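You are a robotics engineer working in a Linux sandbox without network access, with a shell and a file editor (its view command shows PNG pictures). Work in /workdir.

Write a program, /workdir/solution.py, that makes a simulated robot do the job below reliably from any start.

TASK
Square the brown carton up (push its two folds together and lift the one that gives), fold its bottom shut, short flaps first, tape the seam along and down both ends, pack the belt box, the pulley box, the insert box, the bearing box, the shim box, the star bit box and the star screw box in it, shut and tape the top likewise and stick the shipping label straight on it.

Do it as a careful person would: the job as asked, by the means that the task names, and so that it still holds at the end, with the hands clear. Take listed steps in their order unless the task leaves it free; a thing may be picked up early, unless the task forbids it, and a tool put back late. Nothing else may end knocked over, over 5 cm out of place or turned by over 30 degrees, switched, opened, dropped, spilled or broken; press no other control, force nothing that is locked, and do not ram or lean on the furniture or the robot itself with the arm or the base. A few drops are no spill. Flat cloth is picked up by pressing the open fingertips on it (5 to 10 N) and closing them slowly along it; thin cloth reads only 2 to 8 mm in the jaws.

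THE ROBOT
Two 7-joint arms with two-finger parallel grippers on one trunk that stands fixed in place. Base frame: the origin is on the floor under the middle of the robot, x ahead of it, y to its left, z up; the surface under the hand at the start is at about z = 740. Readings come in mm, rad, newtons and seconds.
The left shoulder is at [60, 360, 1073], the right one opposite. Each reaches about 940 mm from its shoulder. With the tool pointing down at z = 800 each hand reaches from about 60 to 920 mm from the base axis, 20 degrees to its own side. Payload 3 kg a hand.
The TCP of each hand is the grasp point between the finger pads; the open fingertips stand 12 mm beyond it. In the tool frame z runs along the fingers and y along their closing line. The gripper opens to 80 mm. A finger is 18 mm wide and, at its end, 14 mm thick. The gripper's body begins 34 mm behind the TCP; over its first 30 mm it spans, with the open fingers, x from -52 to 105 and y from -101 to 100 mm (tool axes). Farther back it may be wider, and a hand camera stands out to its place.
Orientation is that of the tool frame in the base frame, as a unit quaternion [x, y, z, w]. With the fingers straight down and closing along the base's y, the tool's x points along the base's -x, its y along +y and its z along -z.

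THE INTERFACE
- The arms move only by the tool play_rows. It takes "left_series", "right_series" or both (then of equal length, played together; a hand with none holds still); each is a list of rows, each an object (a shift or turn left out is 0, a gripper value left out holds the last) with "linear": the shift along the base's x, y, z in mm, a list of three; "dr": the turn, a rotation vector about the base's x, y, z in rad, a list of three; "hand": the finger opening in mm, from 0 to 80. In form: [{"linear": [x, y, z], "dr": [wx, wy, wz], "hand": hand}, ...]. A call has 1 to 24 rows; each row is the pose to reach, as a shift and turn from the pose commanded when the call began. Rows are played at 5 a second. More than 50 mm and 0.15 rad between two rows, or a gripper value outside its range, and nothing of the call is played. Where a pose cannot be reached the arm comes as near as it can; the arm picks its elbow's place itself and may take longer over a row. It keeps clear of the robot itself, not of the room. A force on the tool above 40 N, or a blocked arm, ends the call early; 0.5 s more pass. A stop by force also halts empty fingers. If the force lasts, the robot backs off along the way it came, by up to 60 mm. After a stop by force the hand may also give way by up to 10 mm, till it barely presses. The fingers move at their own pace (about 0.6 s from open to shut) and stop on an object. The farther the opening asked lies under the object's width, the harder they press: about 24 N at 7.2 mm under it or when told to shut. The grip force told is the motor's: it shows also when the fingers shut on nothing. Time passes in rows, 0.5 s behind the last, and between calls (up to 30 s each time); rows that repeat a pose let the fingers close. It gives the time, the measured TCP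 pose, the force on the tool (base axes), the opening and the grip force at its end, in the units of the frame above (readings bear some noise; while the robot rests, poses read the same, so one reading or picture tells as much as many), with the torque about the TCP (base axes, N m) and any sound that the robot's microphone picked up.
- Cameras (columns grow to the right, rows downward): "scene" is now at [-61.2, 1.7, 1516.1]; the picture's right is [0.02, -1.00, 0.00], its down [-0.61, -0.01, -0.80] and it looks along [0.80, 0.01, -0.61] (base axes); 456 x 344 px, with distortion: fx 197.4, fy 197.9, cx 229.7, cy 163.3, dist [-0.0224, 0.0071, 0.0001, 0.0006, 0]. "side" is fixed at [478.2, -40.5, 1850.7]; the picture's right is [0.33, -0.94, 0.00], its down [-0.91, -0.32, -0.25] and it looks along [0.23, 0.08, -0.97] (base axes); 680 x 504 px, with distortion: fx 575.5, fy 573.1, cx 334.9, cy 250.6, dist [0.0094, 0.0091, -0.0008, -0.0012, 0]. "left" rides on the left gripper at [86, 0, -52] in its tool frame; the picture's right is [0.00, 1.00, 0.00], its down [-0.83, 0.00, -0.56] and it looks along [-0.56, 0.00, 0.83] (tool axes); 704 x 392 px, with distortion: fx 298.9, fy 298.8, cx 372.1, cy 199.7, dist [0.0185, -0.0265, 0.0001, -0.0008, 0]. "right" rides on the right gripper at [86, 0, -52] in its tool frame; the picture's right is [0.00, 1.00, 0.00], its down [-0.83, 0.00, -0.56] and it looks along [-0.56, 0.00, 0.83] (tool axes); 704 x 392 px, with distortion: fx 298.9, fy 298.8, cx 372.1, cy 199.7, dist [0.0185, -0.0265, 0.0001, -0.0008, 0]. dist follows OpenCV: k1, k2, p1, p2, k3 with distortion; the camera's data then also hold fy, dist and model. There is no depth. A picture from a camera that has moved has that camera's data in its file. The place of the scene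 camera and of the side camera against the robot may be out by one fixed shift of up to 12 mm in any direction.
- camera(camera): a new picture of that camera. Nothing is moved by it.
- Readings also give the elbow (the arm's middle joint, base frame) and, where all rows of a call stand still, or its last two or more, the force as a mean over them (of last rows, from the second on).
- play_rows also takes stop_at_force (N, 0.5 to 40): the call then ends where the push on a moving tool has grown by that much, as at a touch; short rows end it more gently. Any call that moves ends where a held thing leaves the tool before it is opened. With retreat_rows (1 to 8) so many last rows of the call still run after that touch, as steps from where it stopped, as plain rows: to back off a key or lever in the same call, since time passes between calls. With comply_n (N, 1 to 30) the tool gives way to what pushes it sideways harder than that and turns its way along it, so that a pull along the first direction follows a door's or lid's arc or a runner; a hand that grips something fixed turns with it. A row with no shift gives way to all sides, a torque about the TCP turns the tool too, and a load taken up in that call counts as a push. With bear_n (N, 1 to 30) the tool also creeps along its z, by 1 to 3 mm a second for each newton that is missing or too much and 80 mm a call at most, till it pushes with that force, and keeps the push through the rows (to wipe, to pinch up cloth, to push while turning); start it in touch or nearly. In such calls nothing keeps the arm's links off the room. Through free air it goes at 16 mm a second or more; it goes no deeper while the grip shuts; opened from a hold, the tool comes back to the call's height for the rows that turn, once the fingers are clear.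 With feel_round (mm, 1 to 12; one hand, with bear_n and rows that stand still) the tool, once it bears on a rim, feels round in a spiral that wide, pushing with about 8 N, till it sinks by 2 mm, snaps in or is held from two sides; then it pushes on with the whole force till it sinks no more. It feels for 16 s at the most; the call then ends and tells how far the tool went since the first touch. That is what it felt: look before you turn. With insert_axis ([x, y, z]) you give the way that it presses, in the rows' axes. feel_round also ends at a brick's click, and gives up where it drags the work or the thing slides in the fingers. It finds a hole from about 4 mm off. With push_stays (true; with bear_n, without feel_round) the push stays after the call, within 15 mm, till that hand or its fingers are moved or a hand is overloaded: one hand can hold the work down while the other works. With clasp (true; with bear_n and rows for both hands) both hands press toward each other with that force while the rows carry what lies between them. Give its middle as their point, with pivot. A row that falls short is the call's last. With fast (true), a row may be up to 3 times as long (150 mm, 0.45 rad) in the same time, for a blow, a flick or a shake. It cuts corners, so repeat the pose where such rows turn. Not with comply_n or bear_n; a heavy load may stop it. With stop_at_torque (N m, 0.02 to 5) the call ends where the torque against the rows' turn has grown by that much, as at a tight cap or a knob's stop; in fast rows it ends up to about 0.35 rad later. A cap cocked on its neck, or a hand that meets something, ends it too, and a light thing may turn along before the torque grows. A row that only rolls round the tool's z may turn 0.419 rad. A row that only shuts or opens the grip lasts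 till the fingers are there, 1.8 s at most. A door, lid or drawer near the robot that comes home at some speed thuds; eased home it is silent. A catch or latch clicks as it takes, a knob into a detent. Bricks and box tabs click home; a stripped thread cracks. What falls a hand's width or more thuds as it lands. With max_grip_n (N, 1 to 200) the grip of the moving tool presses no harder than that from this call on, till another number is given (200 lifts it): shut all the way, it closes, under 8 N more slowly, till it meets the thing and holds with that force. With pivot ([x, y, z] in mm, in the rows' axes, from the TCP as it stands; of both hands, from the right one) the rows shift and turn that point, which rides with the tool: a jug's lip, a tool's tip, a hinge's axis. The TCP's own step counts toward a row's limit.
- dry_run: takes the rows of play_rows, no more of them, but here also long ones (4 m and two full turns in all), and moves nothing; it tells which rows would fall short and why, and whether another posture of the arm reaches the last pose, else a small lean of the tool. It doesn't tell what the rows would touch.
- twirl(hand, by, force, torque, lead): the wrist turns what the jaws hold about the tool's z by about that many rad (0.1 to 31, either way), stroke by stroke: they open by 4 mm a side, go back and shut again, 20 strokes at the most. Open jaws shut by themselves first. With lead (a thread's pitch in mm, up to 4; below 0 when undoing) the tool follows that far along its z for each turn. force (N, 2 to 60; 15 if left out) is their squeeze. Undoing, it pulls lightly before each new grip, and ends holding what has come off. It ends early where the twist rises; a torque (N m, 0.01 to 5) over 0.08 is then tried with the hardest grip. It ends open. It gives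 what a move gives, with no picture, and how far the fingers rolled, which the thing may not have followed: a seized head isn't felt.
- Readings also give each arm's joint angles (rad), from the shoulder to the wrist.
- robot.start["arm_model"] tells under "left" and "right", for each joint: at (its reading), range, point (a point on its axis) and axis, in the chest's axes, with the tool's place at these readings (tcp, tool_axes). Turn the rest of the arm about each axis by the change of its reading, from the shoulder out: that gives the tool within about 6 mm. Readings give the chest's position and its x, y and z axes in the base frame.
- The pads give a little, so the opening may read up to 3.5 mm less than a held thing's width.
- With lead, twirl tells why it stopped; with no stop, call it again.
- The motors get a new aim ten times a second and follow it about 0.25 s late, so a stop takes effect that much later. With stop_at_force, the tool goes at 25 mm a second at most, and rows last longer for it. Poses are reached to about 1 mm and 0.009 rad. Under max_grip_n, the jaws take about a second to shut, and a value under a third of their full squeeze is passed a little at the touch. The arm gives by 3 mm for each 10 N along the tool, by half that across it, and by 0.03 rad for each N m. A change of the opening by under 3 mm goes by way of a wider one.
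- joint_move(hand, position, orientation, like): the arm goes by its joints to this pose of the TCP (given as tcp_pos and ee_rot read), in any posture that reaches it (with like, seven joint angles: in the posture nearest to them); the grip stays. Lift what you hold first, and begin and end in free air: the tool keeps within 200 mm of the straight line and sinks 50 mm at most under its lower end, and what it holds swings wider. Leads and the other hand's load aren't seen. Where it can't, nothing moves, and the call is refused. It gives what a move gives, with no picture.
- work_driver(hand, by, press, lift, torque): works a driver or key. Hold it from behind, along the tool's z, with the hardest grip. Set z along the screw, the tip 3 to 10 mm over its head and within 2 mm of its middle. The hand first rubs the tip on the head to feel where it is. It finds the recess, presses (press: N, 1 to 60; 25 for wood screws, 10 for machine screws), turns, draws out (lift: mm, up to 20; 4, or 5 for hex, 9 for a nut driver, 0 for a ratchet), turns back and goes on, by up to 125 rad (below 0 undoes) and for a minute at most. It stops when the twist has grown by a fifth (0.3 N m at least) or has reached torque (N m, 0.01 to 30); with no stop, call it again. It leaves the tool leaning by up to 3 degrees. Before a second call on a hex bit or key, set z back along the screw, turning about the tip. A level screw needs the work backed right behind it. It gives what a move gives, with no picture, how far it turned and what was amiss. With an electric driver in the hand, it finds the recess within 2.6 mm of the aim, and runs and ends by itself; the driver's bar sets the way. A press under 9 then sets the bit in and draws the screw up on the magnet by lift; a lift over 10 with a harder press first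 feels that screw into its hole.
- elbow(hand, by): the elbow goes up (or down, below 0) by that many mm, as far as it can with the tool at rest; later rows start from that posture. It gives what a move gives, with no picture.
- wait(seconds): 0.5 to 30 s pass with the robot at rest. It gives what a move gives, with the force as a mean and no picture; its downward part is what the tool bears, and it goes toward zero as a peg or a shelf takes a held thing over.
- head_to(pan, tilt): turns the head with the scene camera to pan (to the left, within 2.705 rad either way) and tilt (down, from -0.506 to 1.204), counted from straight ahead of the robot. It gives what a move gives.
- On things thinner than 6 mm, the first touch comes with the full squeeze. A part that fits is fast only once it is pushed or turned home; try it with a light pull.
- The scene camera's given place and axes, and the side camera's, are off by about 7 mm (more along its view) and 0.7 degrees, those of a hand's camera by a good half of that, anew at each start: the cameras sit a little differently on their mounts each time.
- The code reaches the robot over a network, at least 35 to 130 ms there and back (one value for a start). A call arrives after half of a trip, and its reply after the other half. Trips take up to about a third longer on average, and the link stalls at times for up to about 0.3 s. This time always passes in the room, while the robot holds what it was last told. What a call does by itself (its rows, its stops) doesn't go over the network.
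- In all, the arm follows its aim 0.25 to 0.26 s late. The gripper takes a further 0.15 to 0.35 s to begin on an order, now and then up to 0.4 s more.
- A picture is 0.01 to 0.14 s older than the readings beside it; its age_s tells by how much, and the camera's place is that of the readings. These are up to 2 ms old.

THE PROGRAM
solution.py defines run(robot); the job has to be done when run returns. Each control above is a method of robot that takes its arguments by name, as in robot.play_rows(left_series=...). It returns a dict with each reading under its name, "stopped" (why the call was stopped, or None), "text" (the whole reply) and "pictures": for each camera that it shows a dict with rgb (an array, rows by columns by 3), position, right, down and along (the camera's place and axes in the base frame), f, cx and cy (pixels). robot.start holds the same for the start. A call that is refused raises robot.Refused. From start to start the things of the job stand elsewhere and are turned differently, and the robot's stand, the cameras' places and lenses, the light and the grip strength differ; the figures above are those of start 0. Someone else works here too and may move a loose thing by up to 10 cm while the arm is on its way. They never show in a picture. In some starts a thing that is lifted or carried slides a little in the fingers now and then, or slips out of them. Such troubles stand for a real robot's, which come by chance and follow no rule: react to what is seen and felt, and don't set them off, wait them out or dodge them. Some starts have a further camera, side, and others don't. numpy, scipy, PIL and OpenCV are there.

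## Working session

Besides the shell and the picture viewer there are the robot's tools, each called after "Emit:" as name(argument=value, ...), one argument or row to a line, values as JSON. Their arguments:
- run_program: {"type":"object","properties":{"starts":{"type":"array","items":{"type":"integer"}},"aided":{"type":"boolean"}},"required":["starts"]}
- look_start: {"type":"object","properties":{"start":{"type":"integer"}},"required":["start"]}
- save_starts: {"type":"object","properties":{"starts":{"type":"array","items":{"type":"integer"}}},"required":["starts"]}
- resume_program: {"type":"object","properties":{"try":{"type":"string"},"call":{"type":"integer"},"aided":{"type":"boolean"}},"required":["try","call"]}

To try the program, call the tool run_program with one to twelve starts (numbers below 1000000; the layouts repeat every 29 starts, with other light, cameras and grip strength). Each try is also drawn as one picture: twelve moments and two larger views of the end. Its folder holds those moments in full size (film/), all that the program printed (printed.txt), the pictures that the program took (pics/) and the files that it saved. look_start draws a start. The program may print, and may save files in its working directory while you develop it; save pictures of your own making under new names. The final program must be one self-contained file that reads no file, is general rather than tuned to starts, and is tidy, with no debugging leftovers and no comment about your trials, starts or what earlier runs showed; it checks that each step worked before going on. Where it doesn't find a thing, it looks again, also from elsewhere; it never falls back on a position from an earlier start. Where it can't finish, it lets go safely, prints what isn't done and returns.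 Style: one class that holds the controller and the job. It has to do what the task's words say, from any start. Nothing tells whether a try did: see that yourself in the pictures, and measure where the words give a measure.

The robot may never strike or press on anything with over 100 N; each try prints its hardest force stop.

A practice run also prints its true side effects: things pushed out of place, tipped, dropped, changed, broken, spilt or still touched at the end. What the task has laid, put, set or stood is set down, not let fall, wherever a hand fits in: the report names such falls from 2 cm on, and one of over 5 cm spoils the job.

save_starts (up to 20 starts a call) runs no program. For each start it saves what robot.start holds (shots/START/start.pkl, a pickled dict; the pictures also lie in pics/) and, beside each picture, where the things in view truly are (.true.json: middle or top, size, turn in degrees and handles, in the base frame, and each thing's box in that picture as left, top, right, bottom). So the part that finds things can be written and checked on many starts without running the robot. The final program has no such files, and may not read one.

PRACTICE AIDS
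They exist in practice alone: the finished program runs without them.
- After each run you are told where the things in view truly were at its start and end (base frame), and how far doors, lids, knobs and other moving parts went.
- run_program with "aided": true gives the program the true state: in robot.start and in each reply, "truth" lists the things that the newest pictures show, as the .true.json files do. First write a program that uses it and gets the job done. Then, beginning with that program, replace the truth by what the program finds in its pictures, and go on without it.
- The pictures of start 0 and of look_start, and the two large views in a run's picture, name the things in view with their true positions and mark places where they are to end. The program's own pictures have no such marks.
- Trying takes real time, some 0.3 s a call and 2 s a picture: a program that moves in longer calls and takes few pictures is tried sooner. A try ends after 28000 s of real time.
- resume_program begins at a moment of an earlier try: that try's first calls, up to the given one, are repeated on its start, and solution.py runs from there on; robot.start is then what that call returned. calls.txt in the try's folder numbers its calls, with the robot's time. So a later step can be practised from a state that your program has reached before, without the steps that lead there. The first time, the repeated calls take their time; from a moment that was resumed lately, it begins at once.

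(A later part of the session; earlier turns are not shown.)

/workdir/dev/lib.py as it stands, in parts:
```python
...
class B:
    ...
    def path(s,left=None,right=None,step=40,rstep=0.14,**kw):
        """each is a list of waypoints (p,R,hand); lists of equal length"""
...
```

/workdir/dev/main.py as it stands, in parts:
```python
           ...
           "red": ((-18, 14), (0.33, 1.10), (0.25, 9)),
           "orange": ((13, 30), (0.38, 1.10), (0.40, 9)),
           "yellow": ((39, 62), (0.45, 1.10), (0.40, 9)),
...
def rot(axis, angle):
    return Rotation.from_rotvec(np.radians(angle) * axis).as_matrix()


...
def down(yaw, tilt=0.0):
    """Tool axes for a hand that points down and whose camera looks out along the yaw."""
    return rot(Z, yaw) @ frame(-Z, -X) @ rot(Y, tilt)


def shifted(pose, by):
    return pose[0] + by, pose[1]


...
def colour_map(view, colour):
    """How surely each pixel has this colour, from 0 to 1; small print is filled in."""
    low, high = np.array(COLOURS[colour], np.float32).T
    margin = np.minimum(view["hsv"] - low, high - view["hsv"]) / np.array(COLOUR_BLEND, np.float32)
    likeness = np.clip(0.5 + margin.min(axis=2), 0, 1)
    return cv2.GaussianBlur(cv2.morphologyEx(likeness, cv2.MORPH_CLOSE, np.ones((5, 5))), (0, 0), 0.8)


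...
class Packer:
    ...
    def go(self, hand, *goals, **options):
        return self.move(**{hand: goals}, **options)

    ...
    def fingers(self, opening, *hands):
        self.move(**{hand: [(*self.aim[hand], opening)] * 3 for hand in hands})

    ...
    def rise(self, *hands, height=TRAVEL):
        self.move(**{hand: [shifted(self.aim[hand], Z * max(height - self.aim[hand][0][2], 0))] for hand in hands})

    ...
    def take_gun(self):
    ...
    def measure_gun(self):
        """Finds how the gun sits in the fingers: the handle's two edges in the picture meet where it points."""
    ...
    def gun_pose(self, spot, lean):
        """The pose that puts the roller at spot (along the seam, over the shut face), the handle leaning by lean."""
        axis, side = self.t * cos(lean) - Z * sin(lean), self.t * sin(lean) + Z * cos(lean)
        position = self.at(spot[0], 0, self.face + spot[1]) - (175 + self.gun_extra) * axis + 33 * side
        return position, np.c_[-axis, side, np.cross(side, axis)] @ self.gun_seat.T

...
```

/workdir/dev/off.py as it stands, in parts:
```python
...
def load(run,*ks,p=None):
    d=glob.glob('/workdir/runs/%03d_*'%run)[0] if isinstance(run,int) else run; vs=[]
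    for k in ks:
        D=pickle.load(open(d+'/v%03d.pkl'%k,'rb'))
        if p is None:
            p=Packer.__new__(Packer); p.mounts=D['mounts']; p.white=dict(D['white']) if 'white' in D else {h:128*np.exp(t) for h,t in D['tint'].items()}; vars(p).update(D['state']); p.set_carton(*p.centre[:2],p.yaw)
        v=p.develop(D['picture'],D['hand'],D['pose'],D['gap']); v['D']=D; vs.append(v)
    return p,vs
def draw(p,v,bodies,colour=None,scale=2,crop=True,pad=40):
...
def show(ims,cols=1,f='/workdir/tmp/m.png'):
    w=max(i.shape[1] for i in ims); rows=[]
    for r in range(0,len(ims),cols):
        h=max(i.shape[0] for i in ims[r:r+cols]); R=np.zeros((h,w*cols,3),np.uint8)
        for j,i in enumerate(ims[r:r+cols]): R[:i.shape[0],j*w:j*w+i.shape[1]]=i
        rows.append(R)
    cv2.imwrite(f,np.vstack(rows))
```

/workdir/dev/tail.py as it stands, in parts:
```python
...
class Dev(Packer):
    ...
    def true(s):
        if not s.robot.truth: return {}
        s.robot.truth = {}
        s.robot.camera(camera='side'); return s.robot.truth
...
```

```bash
cd /workdir; sed -n 720,1010p dev/main.py
```

```text
        self.go("right", (np.array([620.0, -280, TRAVEL]), down(40)))
        x, y, yaw = self.seek("right", stands, "tape gun", self.find_gun)
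        axes = down(wrap(yaw), 10)
        grip = np.array([x + 51 * cos(yaw), y + 51 * sin(yaw), 768.0]), axes
        self.go("right", shifted(grip, 150 * Z), shifted(grip, 40 * Z))
        self.require(not self.go("right", grip, touch=5), "the fingers did not pass round the gun's handle")
        self.fingers(0, "right")
        self.require(19 < self.gap("right") < 25, "the gun's handle is not in the fingers")
        self.holding, self.gun_rest, self.gun_seat = "gun", grip, rot(Y, -10)
        self.go("right", shifted(grip, 250 * Z))

    def return_gun(self):
        self.go("right", (np.array([660.0, -280, 1060]), down(self.yaw)), shifted(self.gun_rest, 130 * Z), shifted(self.gun_rest, 17 * Z))
        self.go("right", shifted(self.gun_rest, -3 * Z), step=4, touch=4)
        self.fingers(60, "right")
        self.holding = None
        self.rise("right")

    def measure_gun(self):
        """Finds how the gun sits in the fingers: the handle's two edges in the picture meet where it points."""
        view = self.look("right")
        red = colour_map(view, "red")
        column = self.project(view, self.pose("right")[0])[0].astype(int)
        rows = np.arange(20, 250, 5)
        self.require(np.median(red[rows, column]) > 0.5, "the gun's handle is not before the camera")
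        planes = []
        for side in (1, -1):
            edge = np.c_[column + side * np.argmax(red[rows, column::side] < 0.5, axis=1), rows].astype(np.float32)
            dx, dy, x, y = cv2.fitLine(edge, cv2.DIST_WELSCH, 0, 0.01, 0.01).ravel()
            planes.append(view["lens"].T @ np.cross((x, y, 1), (dx, dy, 0)))
        rear = self.pose("right")[1].T @ self.camera_pose(view)[1] @ np.cross(*planes)
        rear *= np.sign(rear[0]) / np.linalg.norm(rear)
        self.require(rear[0] > cos(25), "the gun has turned in the fingers")
        self.gun_seat = frame(np.cross(rear, Y) / np.linalg.norm(np.cross(rear, Y)), rear)

    def gun_pose(self, spot, lean):
        """The pose that puts the roller at spot (along the seam, over the shut face), the handle leaning by lean."""
        axis, side = self.t * cos(lean) - Z * sin(lean), self.t * sin(lean) + Z * cos(lean)
        position = self.at(spot[0], 0, self.face + spot[1]) - (175 + self.gun_extra) * axis + 33 * side
        return position, np.c_[-axis, side, np.cross(side, axis)] @ self.gun_seat.T

    def roll(self, spot, facing, lean, force):
        """Rolls on to spot, where the carton faces that way, and corrects the path till the roller bears with this force."""
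        normal = np.array([cos(facing), sin(facing)])
        lever = np.array([sin(lean + 10), cos(lean + 10)])
        give = (0.42 * np.eye(2) + 1.05 * np.outer(lever, lever)) @ normal
        for _ in range(8):
            self.go("right", *[self.gun_pose(spot + self.roller_shift - give * force, lean)] * 3, step=6, turn=4)
            if "snap" in self.reading["text"]:
                return
            felt = (self.force("right") - self.gun_load) @ np.c_[self.t, Z]
            excess = felt @ normal - force
            caught = felt @ (normal[1], -normal[0]) - 0.15 * abs(felt @ normal) > 2.5
            self.roller_shift += normal * (3 if caught else np.clip(0.8 * excess * (normal @ give), -3, 4))
            self.require(np.abs(self.roller_shift).max() < 20, "the roller lost the carton")
            if -0.45 * force < excess < 4 and not caught:
                return

    def hold_down(self, along, across, push, tilt, force, opening):
        """Presses the left fingertips on the shut face, the hand leaning away from push."""
        finger = push * sin(tilt) - Z * cos(tilt)

        def tips(height):
            return self.at(along, across, self.face + height) - FINGERTIP * finger, frame(finger, -push)

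        return tips

    def tape_seam(self):
        """Draws tape up the far end, along the seam and down the near end while the left hand keeps the flaps flat."""
        def corner(end, facing):
            return np.array([end * 110.5 + 15 * cos(facing), -3 + 15 * sin(facing)])

        seam = self.hold_down(-20, 0, self.t, 30, 0, 0)
        self.go("left", (*seam(105), 70), seam(55))
        self.go("left", seam(12), (*seam(9), 30), seam(0), step=6)
        self.press("left", 15)
        self.gun_extra, self.roller_shift = 4.0, np.array([12.0, 0.0])
        self.go("right", (np.array([690, -280, self.face + 150]), down(self.yaw - 40)),
                self.gun_pose((165, 45), 85), self.gun_pose((142, -44), 105))
        self.wait(0.6)
        self.gun_load = self.force("right")
        for height in (-44, -44, -25, -8):
            self.roll((125.5, height), 0, 105, 6.5)
        for facing, lean, force in ((20, 104, 5.5), (45, 102, 5), (70, 99, 5), (90, 96, 6)):
            self.roll(corner(1, facing), facing, lean, force)
        for along, force in ((100, 9), (80, 12), (55, 12)):
            self.roll((along, 12), 90, 90, force)
        self.gun_extra += self.roller_shift[1]
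        self.roller_shift[1] = 0

        side = self.hold_down(0, 64, -self.s, 35, 0, 0)
        self.go("left", seam(30), shifted(seam(55), 100 * self.s - 40 * self.t), (*shifted(side(50), 56 * self.s), 80), side(20))
        self.go("left", side(-1), step=5)
        self.press("left", 15)
        for along, lean, force in ((10, 86, 12), (-40, 80, 12), (-80, 74, 12), (-100, 68, 9), (-110.5, 62, 8)):
            self.roll((along, 12), 90, lean, force)
        for facing, lean in ((112, 54), (135, 45), (158, 36), (180, 30)):
            self.roller_shift[1] = max(self.roller_shift[1], -3)
            self.roll(corner(-1, facing), facing, lean, 6.5)
        self.roller_shift[1] = 0
        for height in (-14, -29, -44):
            self.roll((-125.5, height), 180, 30, 6.5)
        for lean in (37, 43, 49, 55):
            self.roll((-125.5, -44), 180, lean, 5)
            if "snap" in self.reading["text"]:
                break
        self.go("right", *[self.gun_pose(self.roller_shift + spot, lean) for spot in ((-140, -44), (-175, -34))], step=6)
        self.go("left", shifted(self.aim["left"], (0, 40, 60)), shifted(self.aim["left"], (0, 80, 160)))
        self.go("right", self.gun_pose((-170, 120), 80))

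    def seal(self):
        self.take_gun()
        self.tape_seam()
        self.return_gun()
        self.flaps[:] = 90
        self.watch()
        self.require(min(self.flaps[2:]) > 75, "the tape does not hold the flaps")

    # ----- turning over -----

    def clasp(self, centre, axes, tilt, gap):
        """Poses in which the open fingertips of both hands lie on the long walls."""
        _, s, up = axes.T
        poses = []
        for out in (s, -s):
            finger, flank = -out * cos(tilt) - up * sin(tilt), up * cos(tilt) - out * sin(tilt)
            tip = centre + out * (HALF_SHORT + BOARD + gap) + FINGER_HALF_WIDTH * np.sign(tilt) * (up - flank)
            poses.append((tip - FINGERTIP * finger, frame(finger, -flank), 80))
        return poses

    def squeeze(self):
        line = self.pose("left")[0] - self.pose("right")[0]
        return (self.force("left") - self.force("right")) @ line / np.linalg.norm(line) / 2

    def turn_over(self):
        centre, axes = self.at(0, 0, self.face - 75), rot(Z, self.yaw)
        wide = self.clasp(centre, axes, 35, 30)
        self.both([shifted(pose, 130 * Z) for pose in wide], wide)
        for gap in range(2, -13, -2):
            self.both(*[self.clasp(centre, axes, 35, gap)] * 3, step=8)
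            if self.squeeze() > 8:
                break
        self.require(self.squeeze() > 8, "the carton is not between the hands")
        self.holding = "clasped carton"

        def carry(*stages, step=25):
            poses = [self.clasp(np.array(place, float), rot(Z, yaw) @ rot(Y, pitch), tilt, gap) for place, yaw, pitch, tilt in stages]
            self.both(*poses, poses[-1], poses[-1], step=step)
            self.require(self.squeeze() > 3, "the carton slipped from between the hands")

        carry((centre + 30 * Z, self.yaw, 0, 35), ((650, -10, 930), -12, 0, 18), ((610, 0, 950), 0, 0, 0))
        carry(*[((610, 0, 950), 0, pitch, 0) for pitch in (45, 90, 135, 180)])
        carry(((650, -10, 900), -10, 180, -12), ((660, -10, 830), -17, 180, -20))
        carry(((660, -10, TABLE + 75), -17, 180, -20), step=4)
        self.set_carton(660, -10, -17)
        self.both([shifted(self.aim[hand], 25 * side * self.s) for hand, side in zip(HANDS, (1, -1))], step=8)
        self.holding = None
        self.both([shifted(self.aim[hand], (-40, 60 * side, 200)) for hand, side in zip(HANDS, (1, -1))])
        self.hinge, self.face, self.flaps = HINGE_UPRIGHT, FACE_UPRIGHT, np.zeros(4)
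        self.watch()

    # ----- packing -----

    @staticmethod
    def box_grip(place, size, offset, tilt, depth):
        """The easiest grip on a box that the left arm reaches: pose, tilt and the width between the fingers."""
        choices = []
        for quarter in range(4):
            yaw, width = wrap(place[2] + 90 * quarter, -90), size[1 - quarter % 2]
            for more, lean in ((0, 0), (0, 8), (0, -8), (8, 0)):
                axes = down(yaw) @ rot(X, lean) @ rot(Y, tilt + more)
                position = np.array([place[0], place[1], TABLE + size[2] - depth]) - offset * down(yaw)[:, 0]
                reach = np.linalg.norm(position - WRIST * axes[:, 2] - LEFT_SHOULDER)
                if -215 < yaw < 30 and width <= 72:
                    cost = width + abs(lean) + more + abs(yaw + 90) / 20 + 10 * max(reach - WRIST_REACH, 0)
                    choices.append((cost, (position, axes), tilt + more, width))
        return min(choices, key=lambda choice: choice[0])[1:]

    def pack(self, name, colour, size, across, tilt, depth):
        side = int(np.sign(across))
        stands = [(np.array(place, float), down(yaw, lean), 80) for place, yaw, lean in
                  (((740, 340, 1030), -90, 25), ((640, 400, 1000), 0, 10), ((700, 200, 1080), -90, 20))]
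        place = self.seek("left", stands, name, lambda views: self.find_box(views, colour, size))
        for _ in range(3):
            grip, _, width = self.box_grip(place, size, abs(across) - 30, tilt, depth)
            seen = self.seek("left", [(*shifted(grip, 110 * Z), 80)] + stands, name, lambda views: self.find_box(views, colour, size))
            place, moved = seen, np.linalg.norm(seen[:2] - place[:2])
            if moved < 15:
                break
        grip, tilt, width = self.box_grip(place, size, abs(across) - 30, tilt, depth)
        self.go("left", (*shifted(grip, 100 * Z), min(width + 20, 80)), shifted(grip, 35 * Z))
        self.require(not self.go("left", grip, touch=5), "the fingers did not pass round the " + name)
        self.fingers(0, "left")
        self.require(abs(self.gap("left") - width + 1) < 4, "the %s is not in the fingers" % name)
        self.holding = name

        def inside(height):
            return self.at(0, 30 * side, height), down(self.yaw - 90 * side, tilt)

        midway = np.array([630.0, 150, 990]), down(-90 if side > 0 else -30, tilt)
        level = self.stacks[side] + size[2] - depth
        self.go("left", shifted(grip, (-20, 0, 200)), midway, inside(980), inside(900))
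        self.require(not self.go("left", inside(level + 15), touch=3), "the %s met something on its way in" % name)
        self.go("left", inside(level - 5), step=3, touch=2)
        self.require(abs(self.gap("left") - width + 1) < 4, "the %s slipped out of the fingers" % name)
        self.fingers(min(width + 16, 80), "left")
        self.holding = None
        self.stacks[side] += size[2]
        self.go("left", inside(980), midway)

    # ----- label -----

    def stick_label(self):
        """Takes the label by its overhanging end and lays it, far end first, along the right flap."""
        stands = [(np.array(place, float), down(yaw, 20), 54) for place, yaw in
                  (((760, -350, 1030), 90), ((680, -400, 1030), 0), ((640, -300, 1100), 0))]
        x, y, yaw = self.seek("right", stands, "shipping label", self.find_label)
        ahead, left, _ = rot(Z, wrap(yaw, 0, 180)).T
        finger = ahead * cos(38) - Z * sin(38)
        grip = np.array([x, y, LABEL_HEIGHT + 1]) - 19 * ahead - 33 * finger, frame(finger, -left)
        self.go("right", (grip[0] - 120 * ahead + 165 * Z, down(wrap(yaw, 0, 180) + 90), 54),
                shifted(grip, 65 * Z - 80 * ahead), shifted(grip, -40 * ahead))
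        self.go("right", grip, step=8)
        self.fingers(0, "right")
        self.holding = "label"
        self.go("right", shifted(grip, 85 * Z - 50 * ahead), step=8)
        self.require(self.gap("right") > 0.15, "the label is not in the fingers")

        def laying(dip, height):
            finger = self.t * cos(dip) - Z * sin(dip)
            return self.at(52 - np.sqrt(76 ** 2 - height ** 2), -38, self.face + 3 + height) - 33 * finger, frame(finger, -self.s)

        self.go("right", (np.array([660.0, -250, 1000]), grip[1]), shifted(laying(35, 54), 50 * Z))
        side = self.hold_down(30, 66, -self.s, 50, 0, 0)
        self.go("left", (*shifted(side(120), 150 * self.s), 60), side(33))
        self.go("left", side(8), step=5)
        self.press("left", 12)
        self.go("right", *[laying(*stage) for stage in ((35, 54), (38, 45), (45, 35), (52, 22), (60, 10), (65, 2))], step=4, turn=3)
        self.fingers(16, "right")
        self.holding = None
        self.go("right", shifted(backed(self.aim["right"], 50), -15 * self.t), step=5)
        self.go("left", shifted(self.aim["left"], 60 * Z + 40 * self.s), shifted(self.aim["left"], 160 * Z + 100 * self.s))
        for along in (38, 0, -38):
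            tips = self.at(along, -38, self.face + FINGERTIP), down(self.yaw + 90)
            self.go("right", (*shifted(tips, 30 * Z), 0), shifted(tips, 2 * Z))
            self.press("right", 8)
            self.go("right", shifted(tips, 30 * Z))
        self.rise("right", height=1000)
        self.watch()

    # ----- the job -----

    def let_go(self):
        """Sets down whatever is held and lifts the hands clear."""
        if self.holding == "gun":
            self.return_gun()
        self.holding = None
        self.both([backed(self.aim[hand], 30) for hand in HANDS])
        self.rise(*HANDS)

    def steps(self):
        shut = [("short flaps", self.shut_short_flaps), ("long flaps", self.shut_long_flaps), ("tape", self.seal)]
        return ([("opening the flat carton", self.open_carton), ("squaring the carton up", self.stand_carton)]
                + [("the bottom's " + name, step) for name, step in shut]
                + [("turning the carton over", self.turn_over), ("opening the top", self.open_top)]
                + [("packing the " + box[0], lambda box=box: self.pack(*box)) for box in BOXES]
                + [("the top's " + name, step) for name, step in shut]
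                + [("the label", self.stick_label)])

    def work(self):
        steps = self.steps()
        for index, (_, step) in enumerate(steps):
            try:
                step()
            except (RuntimeError, self.robot.Refused) as error:
                try:
                    self.let_go()
                except (RuntimeError, self.robot.Refused):
                    pass
                print("Stopped because %s. Not done: %s." % (error, ", ".join(name for name, _ in steps[index:])))
                return
        print("The carton is packed, taped and labelled.")


def run(robot):
    Packer(robot).work()
```

```bash
cd /workdir; cat dev/tail.py; echo ------; cat dev/mk.py; echo ------; cat dev/x1.py; echo -----; cat dev/off.py; ls runs | tail -12
```

```text
# ---------------- development tail ----------------
import pickle, time, traceback
np.set_printoptions(precision=1, suppress=True, linewidth=200)
class Proxy:
    def __init__(s, r): s.r = r; s.start = r.start; s.Refused = r.Refused; s.n = 0; s.truth = {}; s.last = None; s.log = open('log.txt', 'w')
    def __getattr__(s, k):
        def f(**a):
            o = getattr(s.r, k)(**a); s.n += 1
            if k == 'camera':
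                s.last = o['pictures'][a['camera']]; s.truth.update({t['name']: t for t in o.get('truth', [])}); s.now = {t['name']: t for t in o.get('truth', [])}
            else:
                ex = [l for l in o['text'].split('\n') if not l.startswith(('t:', 'left_', 'right_', 'chest', 'head', 'left joints', 'right joints', 'stops so far', 'hardest press'))]
                import inspect
                fr = [x for x in inspect.stack(0) if x.function not in ('f', 'play', 'move', 'go', 'both', 'fingers', 'wait', 'rise', 'carry', 'swing')][0]
                s.log.write('%d %s:%d t%.0f ' % (s.n + BASE, fr.function, fr.lineno, o['t']) + ' | '.join('%s F%s g%.1f' % (np.array(o[h + '_tcp_pos']), np.array(o.get(h + '_mean force', o[h + '_contact_force'])), o[h + '_finger_gap']) for h in HANDS) + ' %s\n' % (ex or '')); s.log.flush()
                ex = [l for l in ex if not l.startswith(('heard: rip', 'heard: snap')) and not ('stop_at_force' in a and l.startswith('stopped'))]
                if ex: print('  #%d %s:%d' % (s.n + BASE, fr.function, fr.lineno), str(ex)[:260])
            return o
        return f
class Dev(Packer):
    k = 0
    def look(s, hand):
        v = super().look(hand); s.k += 1; v['k'] = s.k
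        pickle.dump(dict(picture=s.robot.last, hand=hand, pose=s.pose(hand), gap=s.gap(hand), truth=s.robot.now, white=dict(s.white), mounts=s.mounts, stage=s.stage,
                         state=dict(lying=s.lying, centre=s.centre, yaw=s.yaw, flaps=s.flaps.copy(), hinge=s.hinge, face=s.face)), open('v%03d.pkl' % s.k, 'wb'))
        return v
    def true(s):
        if not s.robot.truth: return {}
        s.robot.truth = {}
        s.robot.camera(camera='side'); return s.robot.truth
    def say(s, *a):
        if VERBOSE: print(*a)
        print(*a, file=s.robot.log)
    def match_lying(s, views, calibrate=False):
        m = super().match_lying(views, calibrate); T = s.true(); k = T.get('brown carton inside'); e = ''
        if k:
            w = T.get('brown carton left wall') or T.get('brown carton right wall'); c = T.get('brown carton')
            p = c['centre'][:2] if c else np.array(k['top'][:2]) + 45 * np.array([-sin(k['yaw']), cos(k['yaw'])])
            tr = np.r_[p, k['yaw'], w['now']]; e = 'err %s' % (s.lying - tr)
            if USE_TRUTH: s.lying = tr; m = 1 + m
        s.say('  lying v%d' % views[-1]['k'], s.lying, e, 'm%.2f' % m, s.mounts.ravel() if calibrate else ''); return m
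    def match_standing(s, views):
        m = super().match_standing(views); T = s.true(); k = T.get('brown carton inside'); e = ''
        if k:
            end = 'bottom' if s.hinge == HINGE_INVERTED else 'top'
            fl = [T.get('brown carton %s %s flap' % (n, end), {}).get('now', np.nan) for n in (('left', 'right', 'back', 'front') if end == 'bottom' else ('right', 'left', 'back', 'front'))]
            tr = np.r_[k['top'][:2], wrap(k['yaw'], -10, 180)]; e = 'err %s true %s' % (np.r_[s.centre[:2], s.yaw] - tr, np.array(fl))
            if USE_TRUTH: s.set_carton(*tr); s.flaps = np.where(np.isnan(fl), s.flaps, fl); m = 1 + m
        s.say('  stand v%d' % views[-1]['k'], np.r_[s.centre[:2], s.yaw], s.flaps, e, 'm%.2f' % m); return m
    def cmp(s, name, r, views, conv, period):
        k = s.robot.truth.get(name); e = ''
        if k:
            tr = conv(k); e = 'err %s' % (None if r is None else np.r_[r[:2] - tr[:2], wrap(r[2] - tr[2], 0, period)])
            if USE_TRUTH: r = tr
        s.say('  %s v%d' % (name, views[-1]['k']), r, e); return r
    def find_gun(s, views):
        return s.cmp('red tape gun', super().find_gun(views), views, lambda k: np.r_[np.array(k['centre'][:2]) + (rot(Z, k['yaw'] - 2) @ (-87, -20.3, 0))[:2], k['yaw']], 360)
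    def find_label(s, views):
        return s.cmp('shipping label', super().find_label(views), views, lambda k: np.r_[k['centre'][:2], k['yaw'] + 90], 180)
    def find_box(s, views, colour, size, *a):
        return s.cmp([b[0] for b in BOXES if b[1] == colour][0], super().find_box(views, colour, size, *a), views, lambda k: np.r_[k['centre'][:2], k['yaw']], 90 if size[0] == size[1] else 180)
    def measure_gun(s):
        super().measure_gun(); r=s.gun_seat[:,0]; k=s.true().get('red tape gun')
        s.say('  seat droop %.1f twist %.1f'%(10-np.degrees(np.arcsin(r[2])),np.degrees(np.arcsin(r[1]))), (np.array(k['centre'])-s.pose('right')[0])@s.pose('right')[1]@s.gun_seat if k else '')
    def steps(s):
        def wrapped(i, name, step):
            def f():
                s.stage = i; st = {k: v for k, v in vars(s).items() if k not in ('robot', 'reading')}
                pickle.dump(st, open('state%02d.pkl' % i, 'wb'))
                print('%d@%d' % (i, s.robot.n + BASE), end='\n' if VERBOSE else ' '); print('== %d %s' % (i, name), file=s.robot.log)
                try: step()
                except Exception as e:
                    print('FAIL', name, repr(e), [(x.name, x.lineno) for x in traceback.extract_tb(e.__traceback__)][1:], '#%d' % (s.robot.n + BASE)); raise
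            return name, f
        return [wrapped(i, *x) for i, x in enumerate(super().steps()) if FIRST <= i <= LAST]
def run(robot):
    p = Dev(Proxy(robot))
    if STATE: vars(p).update(pickle.loads(STATE))
    p.work()
    pickle.dump({k: v for k, v in vars(p).items() if k not in ('robot', 'reading')}, open('state%02d.pkl' % (LAST + 1), 'wb')); print('%d@%d' % (LAST + 1, p.robot.n + BASE))
------
"""mk.py [truth] [quiet] [first=RUN:STEP] [last=N] [final] [extra=file]"""
import sys,glob,pickle,re
a=dict((x.split('=')+[1])[:2] for x in sys.argv[1:])
src=open('/workdir/dev/main.py').read()
if 'final' not in a:
    st=b''; first=0; base=0
    if 'first' in a:
        r,first=map(int,a['first'].split(':')); d=glob.glob('/workdir/runs/%03d_*'%r)[0]
        st=open(d+'/state%02d.pkl'%first,'rb').read()
        base=int(re.search(r'(?<!\d)%d@(\d+)'%first,open(d+'/printed.txt').read()).group(1)); print('resume',d.split('/')[-1],base)
    src+='\nUSE_TRUTH=%s; VERBOSE=%s; FIRST=%d; LAST=%d; BASE=%d; STATE=%r\n'%('truth' in a,'quiet' not in a,first,int(a.get('last',99)),base,st)+open('/workdir/dev/tail.py').read()
    if 'extra' in a: src+=open(a['extra']).read()
open('/workdir/solution.py','w').write(src); compile(src,'s','exec')
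------
def gq(s,tag,pose):
    s.go('right',*[pose]*3,step=6,turn=4); o=s.reading; A=np.c_[s.t,s.s,Z]; R=s.pose('right')[1]@s.gun_seat
    print(tag,'F',(s.force('right')-s.gun_load)@A,'Tz %.2f'%(np.array(o['right_torque'])@R)[2],'g%.1f'%o['right_finger_gap'],[l[7:] for l in o['text'].split('\n') if 'heard' in l] or '')
def seal(s):
    s.take_gun(); s.measure_gun()
    seam = s.hold_down(-20, 0, s.t, 30, 0, 0)
    s.go("left", (*seam(105), 70), seam(55)); s.go("left", seam(12), (*seam(9), 30), seam(0), step=6); s.press("left", 15)
    s.gun_extra=4
    s.go("right", (np.array([690, -280, s.face + 150]), down(s.yaw - 40)), s.gun_pose((165, 45), 85), s.gun_pose((145, -44), 75))
    s.measure_gun(); s.gun_load=s.force('right')
    for u in (131,128,126.5,125.5,124.7,124,123.3,122.6,122,121,120):
        gq(s,u,s.gun_pose((u,-44),75))
        if 'rip' in s.reading['text']: break
    for z,du in ((-35,0),(-26,1),(-17,2),(-8,2.5)): gq(s,z,s.gun_pose((u+du,z),75))
    s.measure_gun()
Dev.seal=seal
-----
import sys,pickle,glob,types
sys.path.insert(0,'/workdir/dev')
from main import *
import main
np.set_printoptions(precision=1,suppress=True,linewidth=200)
def load(run,*ks,p=None):
    d=glob.glob('/workdir/runs/%03d_*'%run)[0] if isinstance(run,int) else run; vs=[]
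    for k in ks:
        D=pickle.load(open(d+'/v%03d.pkl'%k,'rb'))
        if p is None:
            p=Packer.__new__(Packer); p.mounts=D['mounts']; p.white=dict(D['white']) if 'white' in D else {h:128*np.exp(t) for h,t in D['tint'].items()}; vars(p).update(D['state']); p.set_carton(*p.centre[:2],p.yaw)
        v=p.develop(D['picture'],D['hand'],D['pose'],D['gap']); v['D']=D; vs.append(v)
    return p,vs
def draw(p,v,bodies,colour=None,scale=2,crop=True,pad=40):
    P=v['D']['picture']; im=cv2.undistort(P['rgb'],v['lens'],np.array(P['dist']))[:,:,::-1].copy()
    if colour: im=np.hstack([im,np.repeat((colour_map(v,colour)*200*(0.4+0.6*v['free']))[...,None],3,2).astype(np.uint8)])
    im=cv2.resize(im,None,fx=scale,fy=scale,interpolation=cv2.INTER_CUBIC); W=704*scale; parts=[im[:,:W].copy()]+([im[:,W:].copy()] if colour else [])
    if bodies is not None:
        o=(p.project(v,bodies)+0.5)*scale-0.5
        for q in parts:
            for c in o: cv2.polylines(q,[cv2.convexHull(np.round(np.clip(c,-5000,5000)*16).astype(np.int32))],True,(255,255,0),1,cv2.LINE_AA,shift=4)
        if crop:
            a=np.maximum(o.reshape(-1,2).min(0)-pad*scale,0).astype(int); b=(o.reshape(-1,2).max(0)+pad*scale).astype(int); parts=[q[a[1]:b[1],a[0]:b[0]] for q in parts]
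    return np.hstack(parts)
def show(ims,cols=1,f='/workdir/tmp/m.png'):
    w=max(i.shape[1] for i in ims); rows=[]
    for r in range(0,len(ims),cols):
        h=max(i.shape[0] for i in ims[r:r+cols]); R=np.zeros((h,w*cols,3),np.uint8)
        for j,i in enumerate(ims[r:r+cols]): R[:i.shape[0],j*w:j*w+i.shape[1]]=i
        rows.append(R)
    cv2.imwrite(f,np.vstack(rows))
059_start0
059_start1
059_start2
059_start3
059_start4
059_start5
059_start6
059_start7
060_start7
061_start7
062_start7
063_start7
```

```bash
cd /workdir; cat runs/063_start7/printed.txt; cat runs/063_start7/log.txt; python3 - <<'E'
import sys; sys.path.insert(0,'dev')
from off import *
p,vs=load(63,24)
show([draw(p,vs[0],None,'red',1)])
v=vs[0]; print(v['hsv'][20:260:20,372], p.white)
E
```

```text
4@126
  red tape gun v23 [ 655.8 -260.8    1.9] err [-1.2  0.5 -0.1]
FAIL the bottom's tape RuntimeError("the gun's handle is not before the camera") [('seal', 1094), ('measure_gun', 1072), ('measure_gun', 744), ('require', 275)] #136
Stopped because the gun's handle is not before the camera. Not done: the bottom's tape.
5@142
== 4 the bottom's tape
127 take_gun:720 t258 [ 716.1  127.7 1144.6] F[ 0.   0.3 -0.4] g79.7 | [ 619.9 -279.2 1096.7] F[-0.3  1.   0.5] g79.9 
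128 seek:407 t260 [ 716.   127.6 1144.8] F[-0.3  0.2  0.8] g79.7 | [ 640.3 -268.7  996.6] F[-0.4  0.1  0.6] g70.3 
129 look:281 t261 [ 716.3  127.5 1144.6] F[-0.1  0.1 -0.2] g79.7 | [ 640.6 -268.9  996.5] F[-0.1 -0.2 -0.3] g70.3 
  red tape gun v23 [ 655.8 -260.8    1.9] err [-1.2  0.5 -0.1]
131 take_gun:724 t263 [ 716.   127.7 1144.8] F[-0.6 -0.2  0.4] g79.7 | [ 707.8 -261.5  805.8] F[ 0.3 -0.9  0.6] g70.3 
132 take_gun:725 t265 [ 716.2  127.5 1144.6] F[0.7 0.9 0. ] g79.7 | [ 707.8 -260.6  766.5] F[0.2 0.1 0.1] g70.3 
133 take_gun:726 t267 [ 716.2  127.5 1144.6] F[-0.1  0.2 -0.1] g79.7 | [ 707.3 -260.5  765.8] F[ 0.2  0.3 -0.1] g22.1 
134 take_gun:729 t269 [ 716.2  127.4 1144.5] F[ 0.3 -0.2  0.4] g79.7 | [ 708.2 -260.5 1018.7] F[ 0.   1.3 -4.3] g22.1 
135 look:281 t270 [ 716.3  127.4 1144.5] F[-0.1  0.1  0.4] g79.7 | [ 708.5 -260.4 1018.7] F[ 0.1  0.  -4. ] g22.1 
137 return_gun:732 t274 [ 716.4  127.5 1144.5] F[ 0.2 -0.8 -0.5] g79.7 | [ 704.4 -256.1  785.1] F[ 0.4  0.2 -3.8] g22.1 
138 return_gun:733 t276 [ 716.2  127.5 1144.6] F[ 0.3 -0.3  0. ] g79.7 | [ 707.2 -258.3  767.9] F[-1.  -0.6 -1.8] g22.1 ["stopped in row 5 (right hand): the force on the tool changed by as much as was asked; the commanded pose now lies on the row's line, as far along as the tool got"]
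139 return_gun:734 t278 [ 716.2  127.5 1144.6] F[ 0.1 -0.1 -0.1] g79.7 | [ 706.1 -258.3  767.8] F[-0.1  0.  -0.2] g60.1 
140 return_gun:736 t281 [ 716.2  127.5 1144.6] F[0.  0.2 0.3] g79.7 | [ 708.1 -259.6 1099. ] F[0.8 0.1 0. ] g60.1 
141 let_go:977 t282 [ 715.   127.7 1174.9] F[-0.2  0.4  0.2] g79.7 | [ 713.6 -260.8 1127.5] F[-0.3  0.   0.3] g60.1 
142 let_go:978 t283 [ 715.1  127.7 1174.9] F[ 0.1 -0.3 -0.1] g79.7 | [ 713.6 -260.8 1127.6] F[0.2 0.1 0.1] g60.1 
[[0.  1.  0.2]
 [2.7 1.  0.2]
 [1.3 1.  0.2]
 [2.1 1.  0.2]
 [2.5 1.  0.2]
 [0.8 1.  0.2]
 [2.7 1.  0.2]
 [2.4 1.  0.2]
 [2.5 1.  0.2]
 [2.2 1.  0.2]
 [3.  1.  0.2]
 [0.6 1.  0.2]] {'right': array([128.2, 123.8, 127.4], dtype=float32)}
```

View /workdir/tmp/m.png

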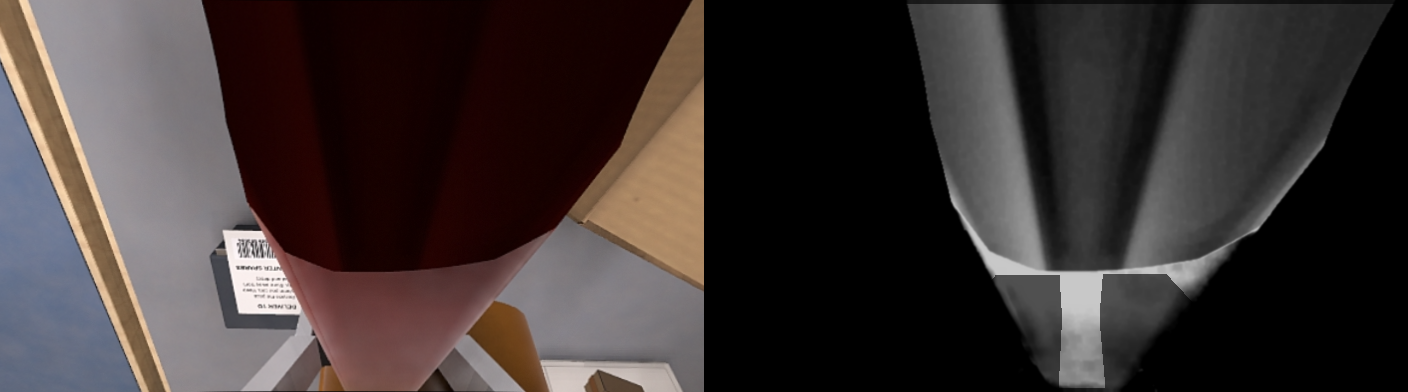

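```bash
cd /workdir; ls runs/063_start7 runs/063_start7/film runs/063_start7/pics; python3 - <<'E'
import sys; sys.path.insert(0,'dev')
from off import *
p,vs=load(63,24)
D=vs[0]['D']; print(D['truth'].get('red tape gun'), D['pose'], D['gap'])
import glob
for f in sorted(glob.glob('runs/062_start7/v*.pkl')):
    D=pickle.load(open(f,'rb')); print(f, D['truth'].get('red tape gun'), D['pose'][0])
E
cat runs/062_start7/printed.txt
```

```text
runs/063_start7:
calls.txt
film
film.png
log.txt
pics
printed.txt
solution.py
state04.pkl
state05.pkl
v023.pkl
v024.pkl

runs/063_start7/film:
00_256s.png
01_256s.png
02_256s.png
03_270s.png
04_270s.png
05_270s.png
06_270s.png
07_270s.png
08_270s.png
09_283s.png
10_283s.png
11_283s.png

runs/063_start7/pics:
156_side.json
156_side.png
160_right.json
160_right.png
167_right.json
167_right.png
{'name': 'red tape gun', 'centre': [742.0, -242.0, 1004.0], 'size': [307.0, 125.0, 58.0], 'yaw': 2.0, 'tilt': 27, 'foot_top_z': [908.0, 1100.0], 'handles': [[659.0, -262.0, 1047.0]]} (array([ 708.5, -260.4, 1018.7]), array([[-1. , -0. , -0.2],
       [-0. ,  1. , -0. ],
       [ 0.2, -0. , -1. ]])) 22.1
runs/062_start7/v024.pkl None [ 771.8  -64.9 1062.6]
runs/062_start7/v025.pkl None [ 814.9  -81.1 1149.3]
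4@171
-23 925 -15 right hand would fall short: row 7, 8, 9, 10, 11, 12, 13, 14 (row 7: joint 5 at its end (1 is at the shoulder); short by 24.0 mm and 0.105 rad; another posture of the arm reaches the last pose)
-23 925 -5 every row is in reach
-23 925 10 every row is in reach
-23 845 -15 right hand would fall short: row 7, 8, 9, 10, 11, 12, 13, 14 (row 7: joint 5 at its end (1 is at the shoulder); short by 59.0 mm and 0.244 rad; another posture of the arm reaches the last pose)
-23 845 -5 every row is in reach
-23 845 10 every row is in reach
-15 925 -15 right hand would fall short: row 8 (row 8: joint 5 at its end (1 is at the shoulder); short by 5.0 mm and 0.017 rad; another posture of the arm reaches the last pose)
-15 925 -5 every row is in reach
-15 925 10 every row is in reach
-15 845 -15 every row is in reach
-15 845 -5 every row is in reach
-15 845 10 every row is in reach
The carton is packed, taped and labelled.
5@179
```

```bash
cd /workdir; python3 - <<'E'
import json,glob
for i in range(7):
    T={}
    for f in glob.glob('shots/%d/pics/*.true.json'%i):
        d=json.load(open(f)); d=d if isinstance(d,list) else d.get('things',d)
        for t in d: T[t['name']]=t
    if i==0: print(list(T))
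    for n in T:
        if 'gun' in n or 'label' in n or 'feeder' in n: print(i,n,{k:v for k,v in T[n].items() if k not in('name','box')})
E
python3 - <<'E'
import cv2,numpy as np,glob
ims=[]
for i in range(6):
    f=glob.glob('/workdir/shots/%d/pics/*side.png'%i)
    if f: ims.append(cv2.resize(cv2.imread(f[0])[80:330,330:600],None,fx=2,fy=2,interpolation=cv2.INTER_CUBIC))
while len(ims)<6: ims.append(ims[0]*0)
cv2.imwrite('/workdir/tmp/m.png',np.vstack([np.hstack(ims[:3]),np.hstack(ims[3:])]))
E
```

```text
['brown carton', 'belt box', 'brown carton inside', 'pulley box', 'insert box', 'bearing box', 'shim box', 'star bit box', 'star screw box', 'shipping label', 'brown carton back bottom flap', 'brown carton back wall', 'brown carton left bottom flap', 'brown carton front bottom flap', 'brown carton left wall', 'red tape gun']
0 shipping label {'centre': [810.0, -419.0, 815.0], 'size': [76.0, 114.0, 0.0], 'yaw': -85.0, 'tilt': 0, 'foot_top_z': [814.0, 816.0]}
0 red tape gun {'centre': [744.0, -241.0, 769.0], 'size': [307.0, 125.0, 58.0], 'yaw': 2.0, 'tilt': 0, 'foot_top_z': [740.0, 798.0], 'handles': [[651.0, -262.0, 769.0]]}
1 shipping label {'centre': [852.0, -417.0, 815.0], 'size': [76.0, 114.0, 0.0], 'yaw': -106.0, 'tilt': 0, 'foot_top_z': [814.0, 816.0]}
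1 red tape gun {'centre': [744.0, -241.0, 769.0], 'size': [307.0, 125.0, 58.0], 'yaw': 2.0, 'tilt': 0, 'foot_top_z': [740.0, 798.0], 'handles': [[651.0, -262.0, 769.0]]}
2 shipping label {'centre': [885.0, -400.0, 815.0], 'size': [76.0, 114.0, 0.0], 'yaw': -92.0, 'tilt': 0, 'foot_top_z': [814.0, 816.0]}
3 shipping label {'centre': [757.0, -399.0, 815.0], 'size': [76.0, 114.0, 0.0], 'yaw': -118.0, 'tilt': 0, 'foot_top_z': [814.0, 816.0]}
4 shipping label {'centre': [724.0, -432.0, 815.0], 'size': [76.0, 114.0, 0.0], 'yaw': -100.0, 'tilt': 0, 'foot_top_z': [814.0, 816.0]}
4 red tape gun {'centre': [744.0, -241.0, 769.0], 'size': [307.0, 125.0, 58.0], 'yaw': 2.0, 'tilt': 0, 'foot_top_z': [740.0, 798.0], 'handles': [[651.0, -262.0, 769.0]]}
5 shipping label {'centre': [845.0, -380.0, 815.0], 'size': [76.0, 114.0, 0.0], 'yaw': -90.0, 'tilt': 0, 'foot_top_z': [814.0, 816.0]}
5 red tape gun {'centre': [744.0, -241.0, 769.0], 'size': [307.0, 125.0, 58.0], 'yaw': 2.0, 'tilt': 0, 'foot_top_z': [740.0, 798.0], 'handles': [[651.0, -262.0, 769.0]]}
6 shipping label {'centre': [845.0, -380.0, 815.0], 'size': [76.0, 114.0, 0.0], 'yaw': -90.0, 'tilt': 0, 'foot_top_z': [814.0, 816.0]}
```

View /workdir/tmp/m.png

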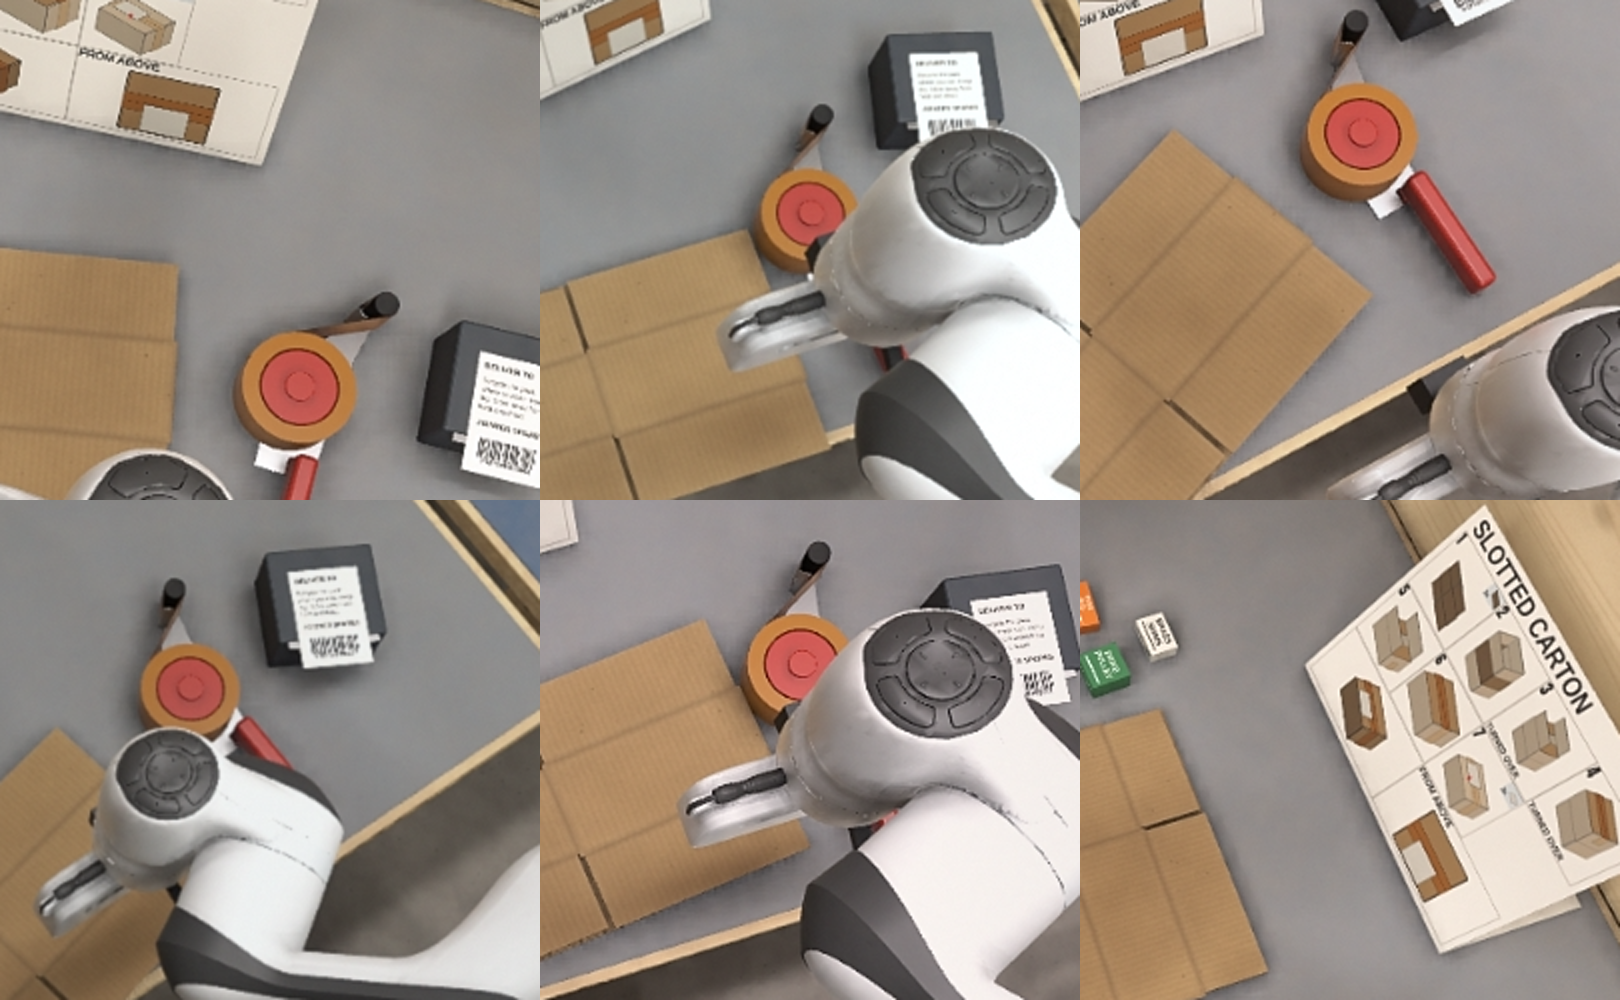

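```bash
cd /workdir; python3 - <<'E'
s=open('dev/main.py').read()
old=s[s.index("        self.holding, self.gun_rest, self.gun_seat = \"gun\""):s.index("    def measure_gun(self):")]
new='''        self.holding, self.gun_rest, self.gun_seat = "gun", grip, rot(Y, -10)
        self.go("right", *self.gun_way(), turn=8.5)
        self.measure_gun()

    def gun_way(self):
        """From the table to where the gun hangs head down; it is turned on edge at once, as its weight twists it in the pads."""
        position, axes = self.gun_rest
        on_edge = position + (-20, 0, 240), rot(axes @ rot(Y, -10) @ X, -59) @ axes
        return on_edge, (np.array([700.0, -270, 1140]), self.gun_pose((0, 0), 90)[1])

    def return_gun(self):
        on_edge, hanging = self.gun_way()
        self.go("right", hanging, on_edge, shifted(self.gun_rest, 20 * Z))
        self.go("right", shifted(self.gun_rest, -3 * Z), step=4, touch=4)
        self.fingers(60, "right")
        self.holding = None
        self.rise("right")

'''
s=s.replace(old,new)
s=s.replace('''           "orange": (''','''           "handle": ((-18, 14), (0.33, 1.10), (-1, 9)),
           "orange": (''',1)
s=s.replace('''red = colour_map(view, "red")
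        column''','''red = colour_map(view, "handle")
        column''')
open('dev/main.py','w').write(s)
x=open('dev/x1.py').read()
x=x.replace("s.take_gun(); s.measure_gun()","s.take_gun()").replace("(np.array([690, -280, s.face + 150]), down(s.yaw - 40)), ","")
open('dev/x1.py','w').write(x)
E
python3 dev/mk.py first=60:4 last=4 extra=dev/x1.py
```

```text
resume 060_start7 126
```

Emit:
resume_program(
  try="060_start7",
  call=126,
  aided=true,
)

```text
start 7: the program ran to its end; ended at 298 s after 30 calls; force stops 0; side effects: pk carton back bottom is still touched; pk carton front bottom is still touched; pk gun is still touched; picture: runs/064_start7/film.png
truly, at the start (base frame, mm): brown carton middle [725.0, 130.0, 742.0], turned -90.0 degrees; belt box middle [710.0, 320.0, 754.0], turned -92.0 degrees; brown carton inside top [680.0, 130.0, 823.0], turned -90.0 degrees; pulley box middle [800.0, 310.0, 755.0], turned -86.0 degrees; insert box middle [625.0, 315.0, 751.0], turned -87.0 degrees; bearing box middle [640.0, 415.0, 754.0], turned -95.0 degrees; shim box middle [885.0, 340.0, 750.0], turned -88.0 degrees; star bit box middle [805.0, 415.0, 750.0], turned -94.0 degrees; star screw box middle [725.0, 420.0, 751.0], turned -84.0 degrees; shipping label middle [845.0, -380.0, 815.0], turned -90.0 degrees; brown carton back bottom flap middle [634.0, -30.0, 751.0], turned to 0.0 degrees (shut 90.0, open 0.0); brown carton back wall middle [725.0, -30.0, 751.0], turned to 178.0 degrees (shut 90.0, open 0.0); red tape gun middle [744.0, -241.0, 769.0], turned 2.0 degrees; brown carton back top flap middle [816.0, -30.0, 751.0], turned to 0.0 degrees (shut 90.0, open 0.0); brown carton front bottom flap middle [634.0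, 130.0, 742.0], turned to 0.0 degrees (shut 90.0, open 0.0); brown carton left bottom flap middle [638.0, 160.0, 748.0], turned to 0.0 degrees (shut 90.0, open 0.0)
truly, at the end (base frame, mm): brown carton middle [613.0, -86.0, 871.0], turned -23.0 degrees; belt box middle [710.0, 320.0, 754.0], turned -92.0 degrees; pulley box middle [800.0, 310.0, 755.0], turned -86.0 degrees; insert box middle [625.0, 315.0, 751.0], turned -87.0 degrees; bearing box middle [640.0, 415.0, 754.0], turned -95.0 degrees; shim box middle [885.0, 340.0, 750.0], turned -88.0 degrees; star bit box middle [805.0, 415.0, 750.0], turned -94.0 degrees; star screw box middle [725.0, 420.0, 751.0], turned -84.0 degrees; shipping label middle [845.0, -380.0, 815.0], turned -90.0 degrees; brown carton left bottom flap middle [582.0, 15.0, 918.0], turned to 90.0 degrees (shut 90.0, open 0.0); brown carton front bottom flap middle [629.0, -48.0, 922.0], turned to 90.3 degrees (shut 90.0, open 0.0); brown carton back bottom flap middle [668.0, 25.0, 922.0], turned to 90.3 degrees (shut 90.0, open 0.0); red tape gun middle [780.0, -69.0, 1065.0], turned -22.0 degrees; brown carton right bottom flap middle [714.0, -39.0, 918.0], turned to 90.0 degrees (shut 90.0, open 0.0); brown carton left wall middle [546.0, 33.0, 871.0], turned to 87.6 degrees (shut 90.0, open 0.0); brown carton back wall middle [684.0, 62.0, 871.0], turned to 92.4 degrees (shut 90.0, open 0.0)
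truly, parts that move: brown carton back bottom flap turns from 90 (shut) to 0 (open) degrees: 0 at the start, 0 to 90.3 on the way, 90.3 at the end; brown carton back wall turns from 90 (shut) to 0 (open) degrees: 178 at the start, 92.3 to 178 on the way, 92.4 at the end; brown carton back top flap turns from 90 (shut) to 0 (open) degrees: 0 at the start, 0 to 0 on the way, 0 at the end; brown carton front bottom flap turns from 90 (shut) to 0 (open) degrees: 0 at the start, 0 to 90.3 on the way, 90.3 at the end; brown carton left bottom flap turns from 90 (shut) to 0 (open) degrees: 0 at the start, 0 to 90 on the way, 90 at the end; brown carton right bottom flap turns from 90 (shut) to 0 (open) degrees: 88.8 at the start, 88.8 to 90 on the way, 90 at the end; brown carton right wall turns from 90 (shut) to 0 (open) degrees: 87.7 at the start, 87.7 to 87.7 on the way, 87.7 at the end; brown carton front top flap turns from 90 (shut) to 0 (open) degrees: -0.2 at the start, -0.2 to -0.2 on the way, -0.2 at the end
4@126
  red tape gun v23 [ 655.7 -260.8    1.9] err [-1.3  0.5 -0.1]
  seat droop 13.2 twist 0.2 [-37.2  17.1  -2.8]
  seat droop 13.6 twist -0.1 [-37.2  17.5  -2.3]
131 F [-0.7  0.3 -0.1] Tz 0.14 g21.8 
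-35 F [-0.3  0.9  0. ] Tz 0.11 g21.8 
-26 F [-0.4 -0.2  0.2] Tz 0.15 g21.8 
-17 F [-0.3  0.4  0. ] Tz 0.20 g21.8 
-8 F [-0.2  0.3  0. ] Tz 0.17 g21.8 
  seat droop 13.8 twist -0.1 [-37.1  17.2  -3.2]
The carton is packed, taped and labelled.
5@156
```

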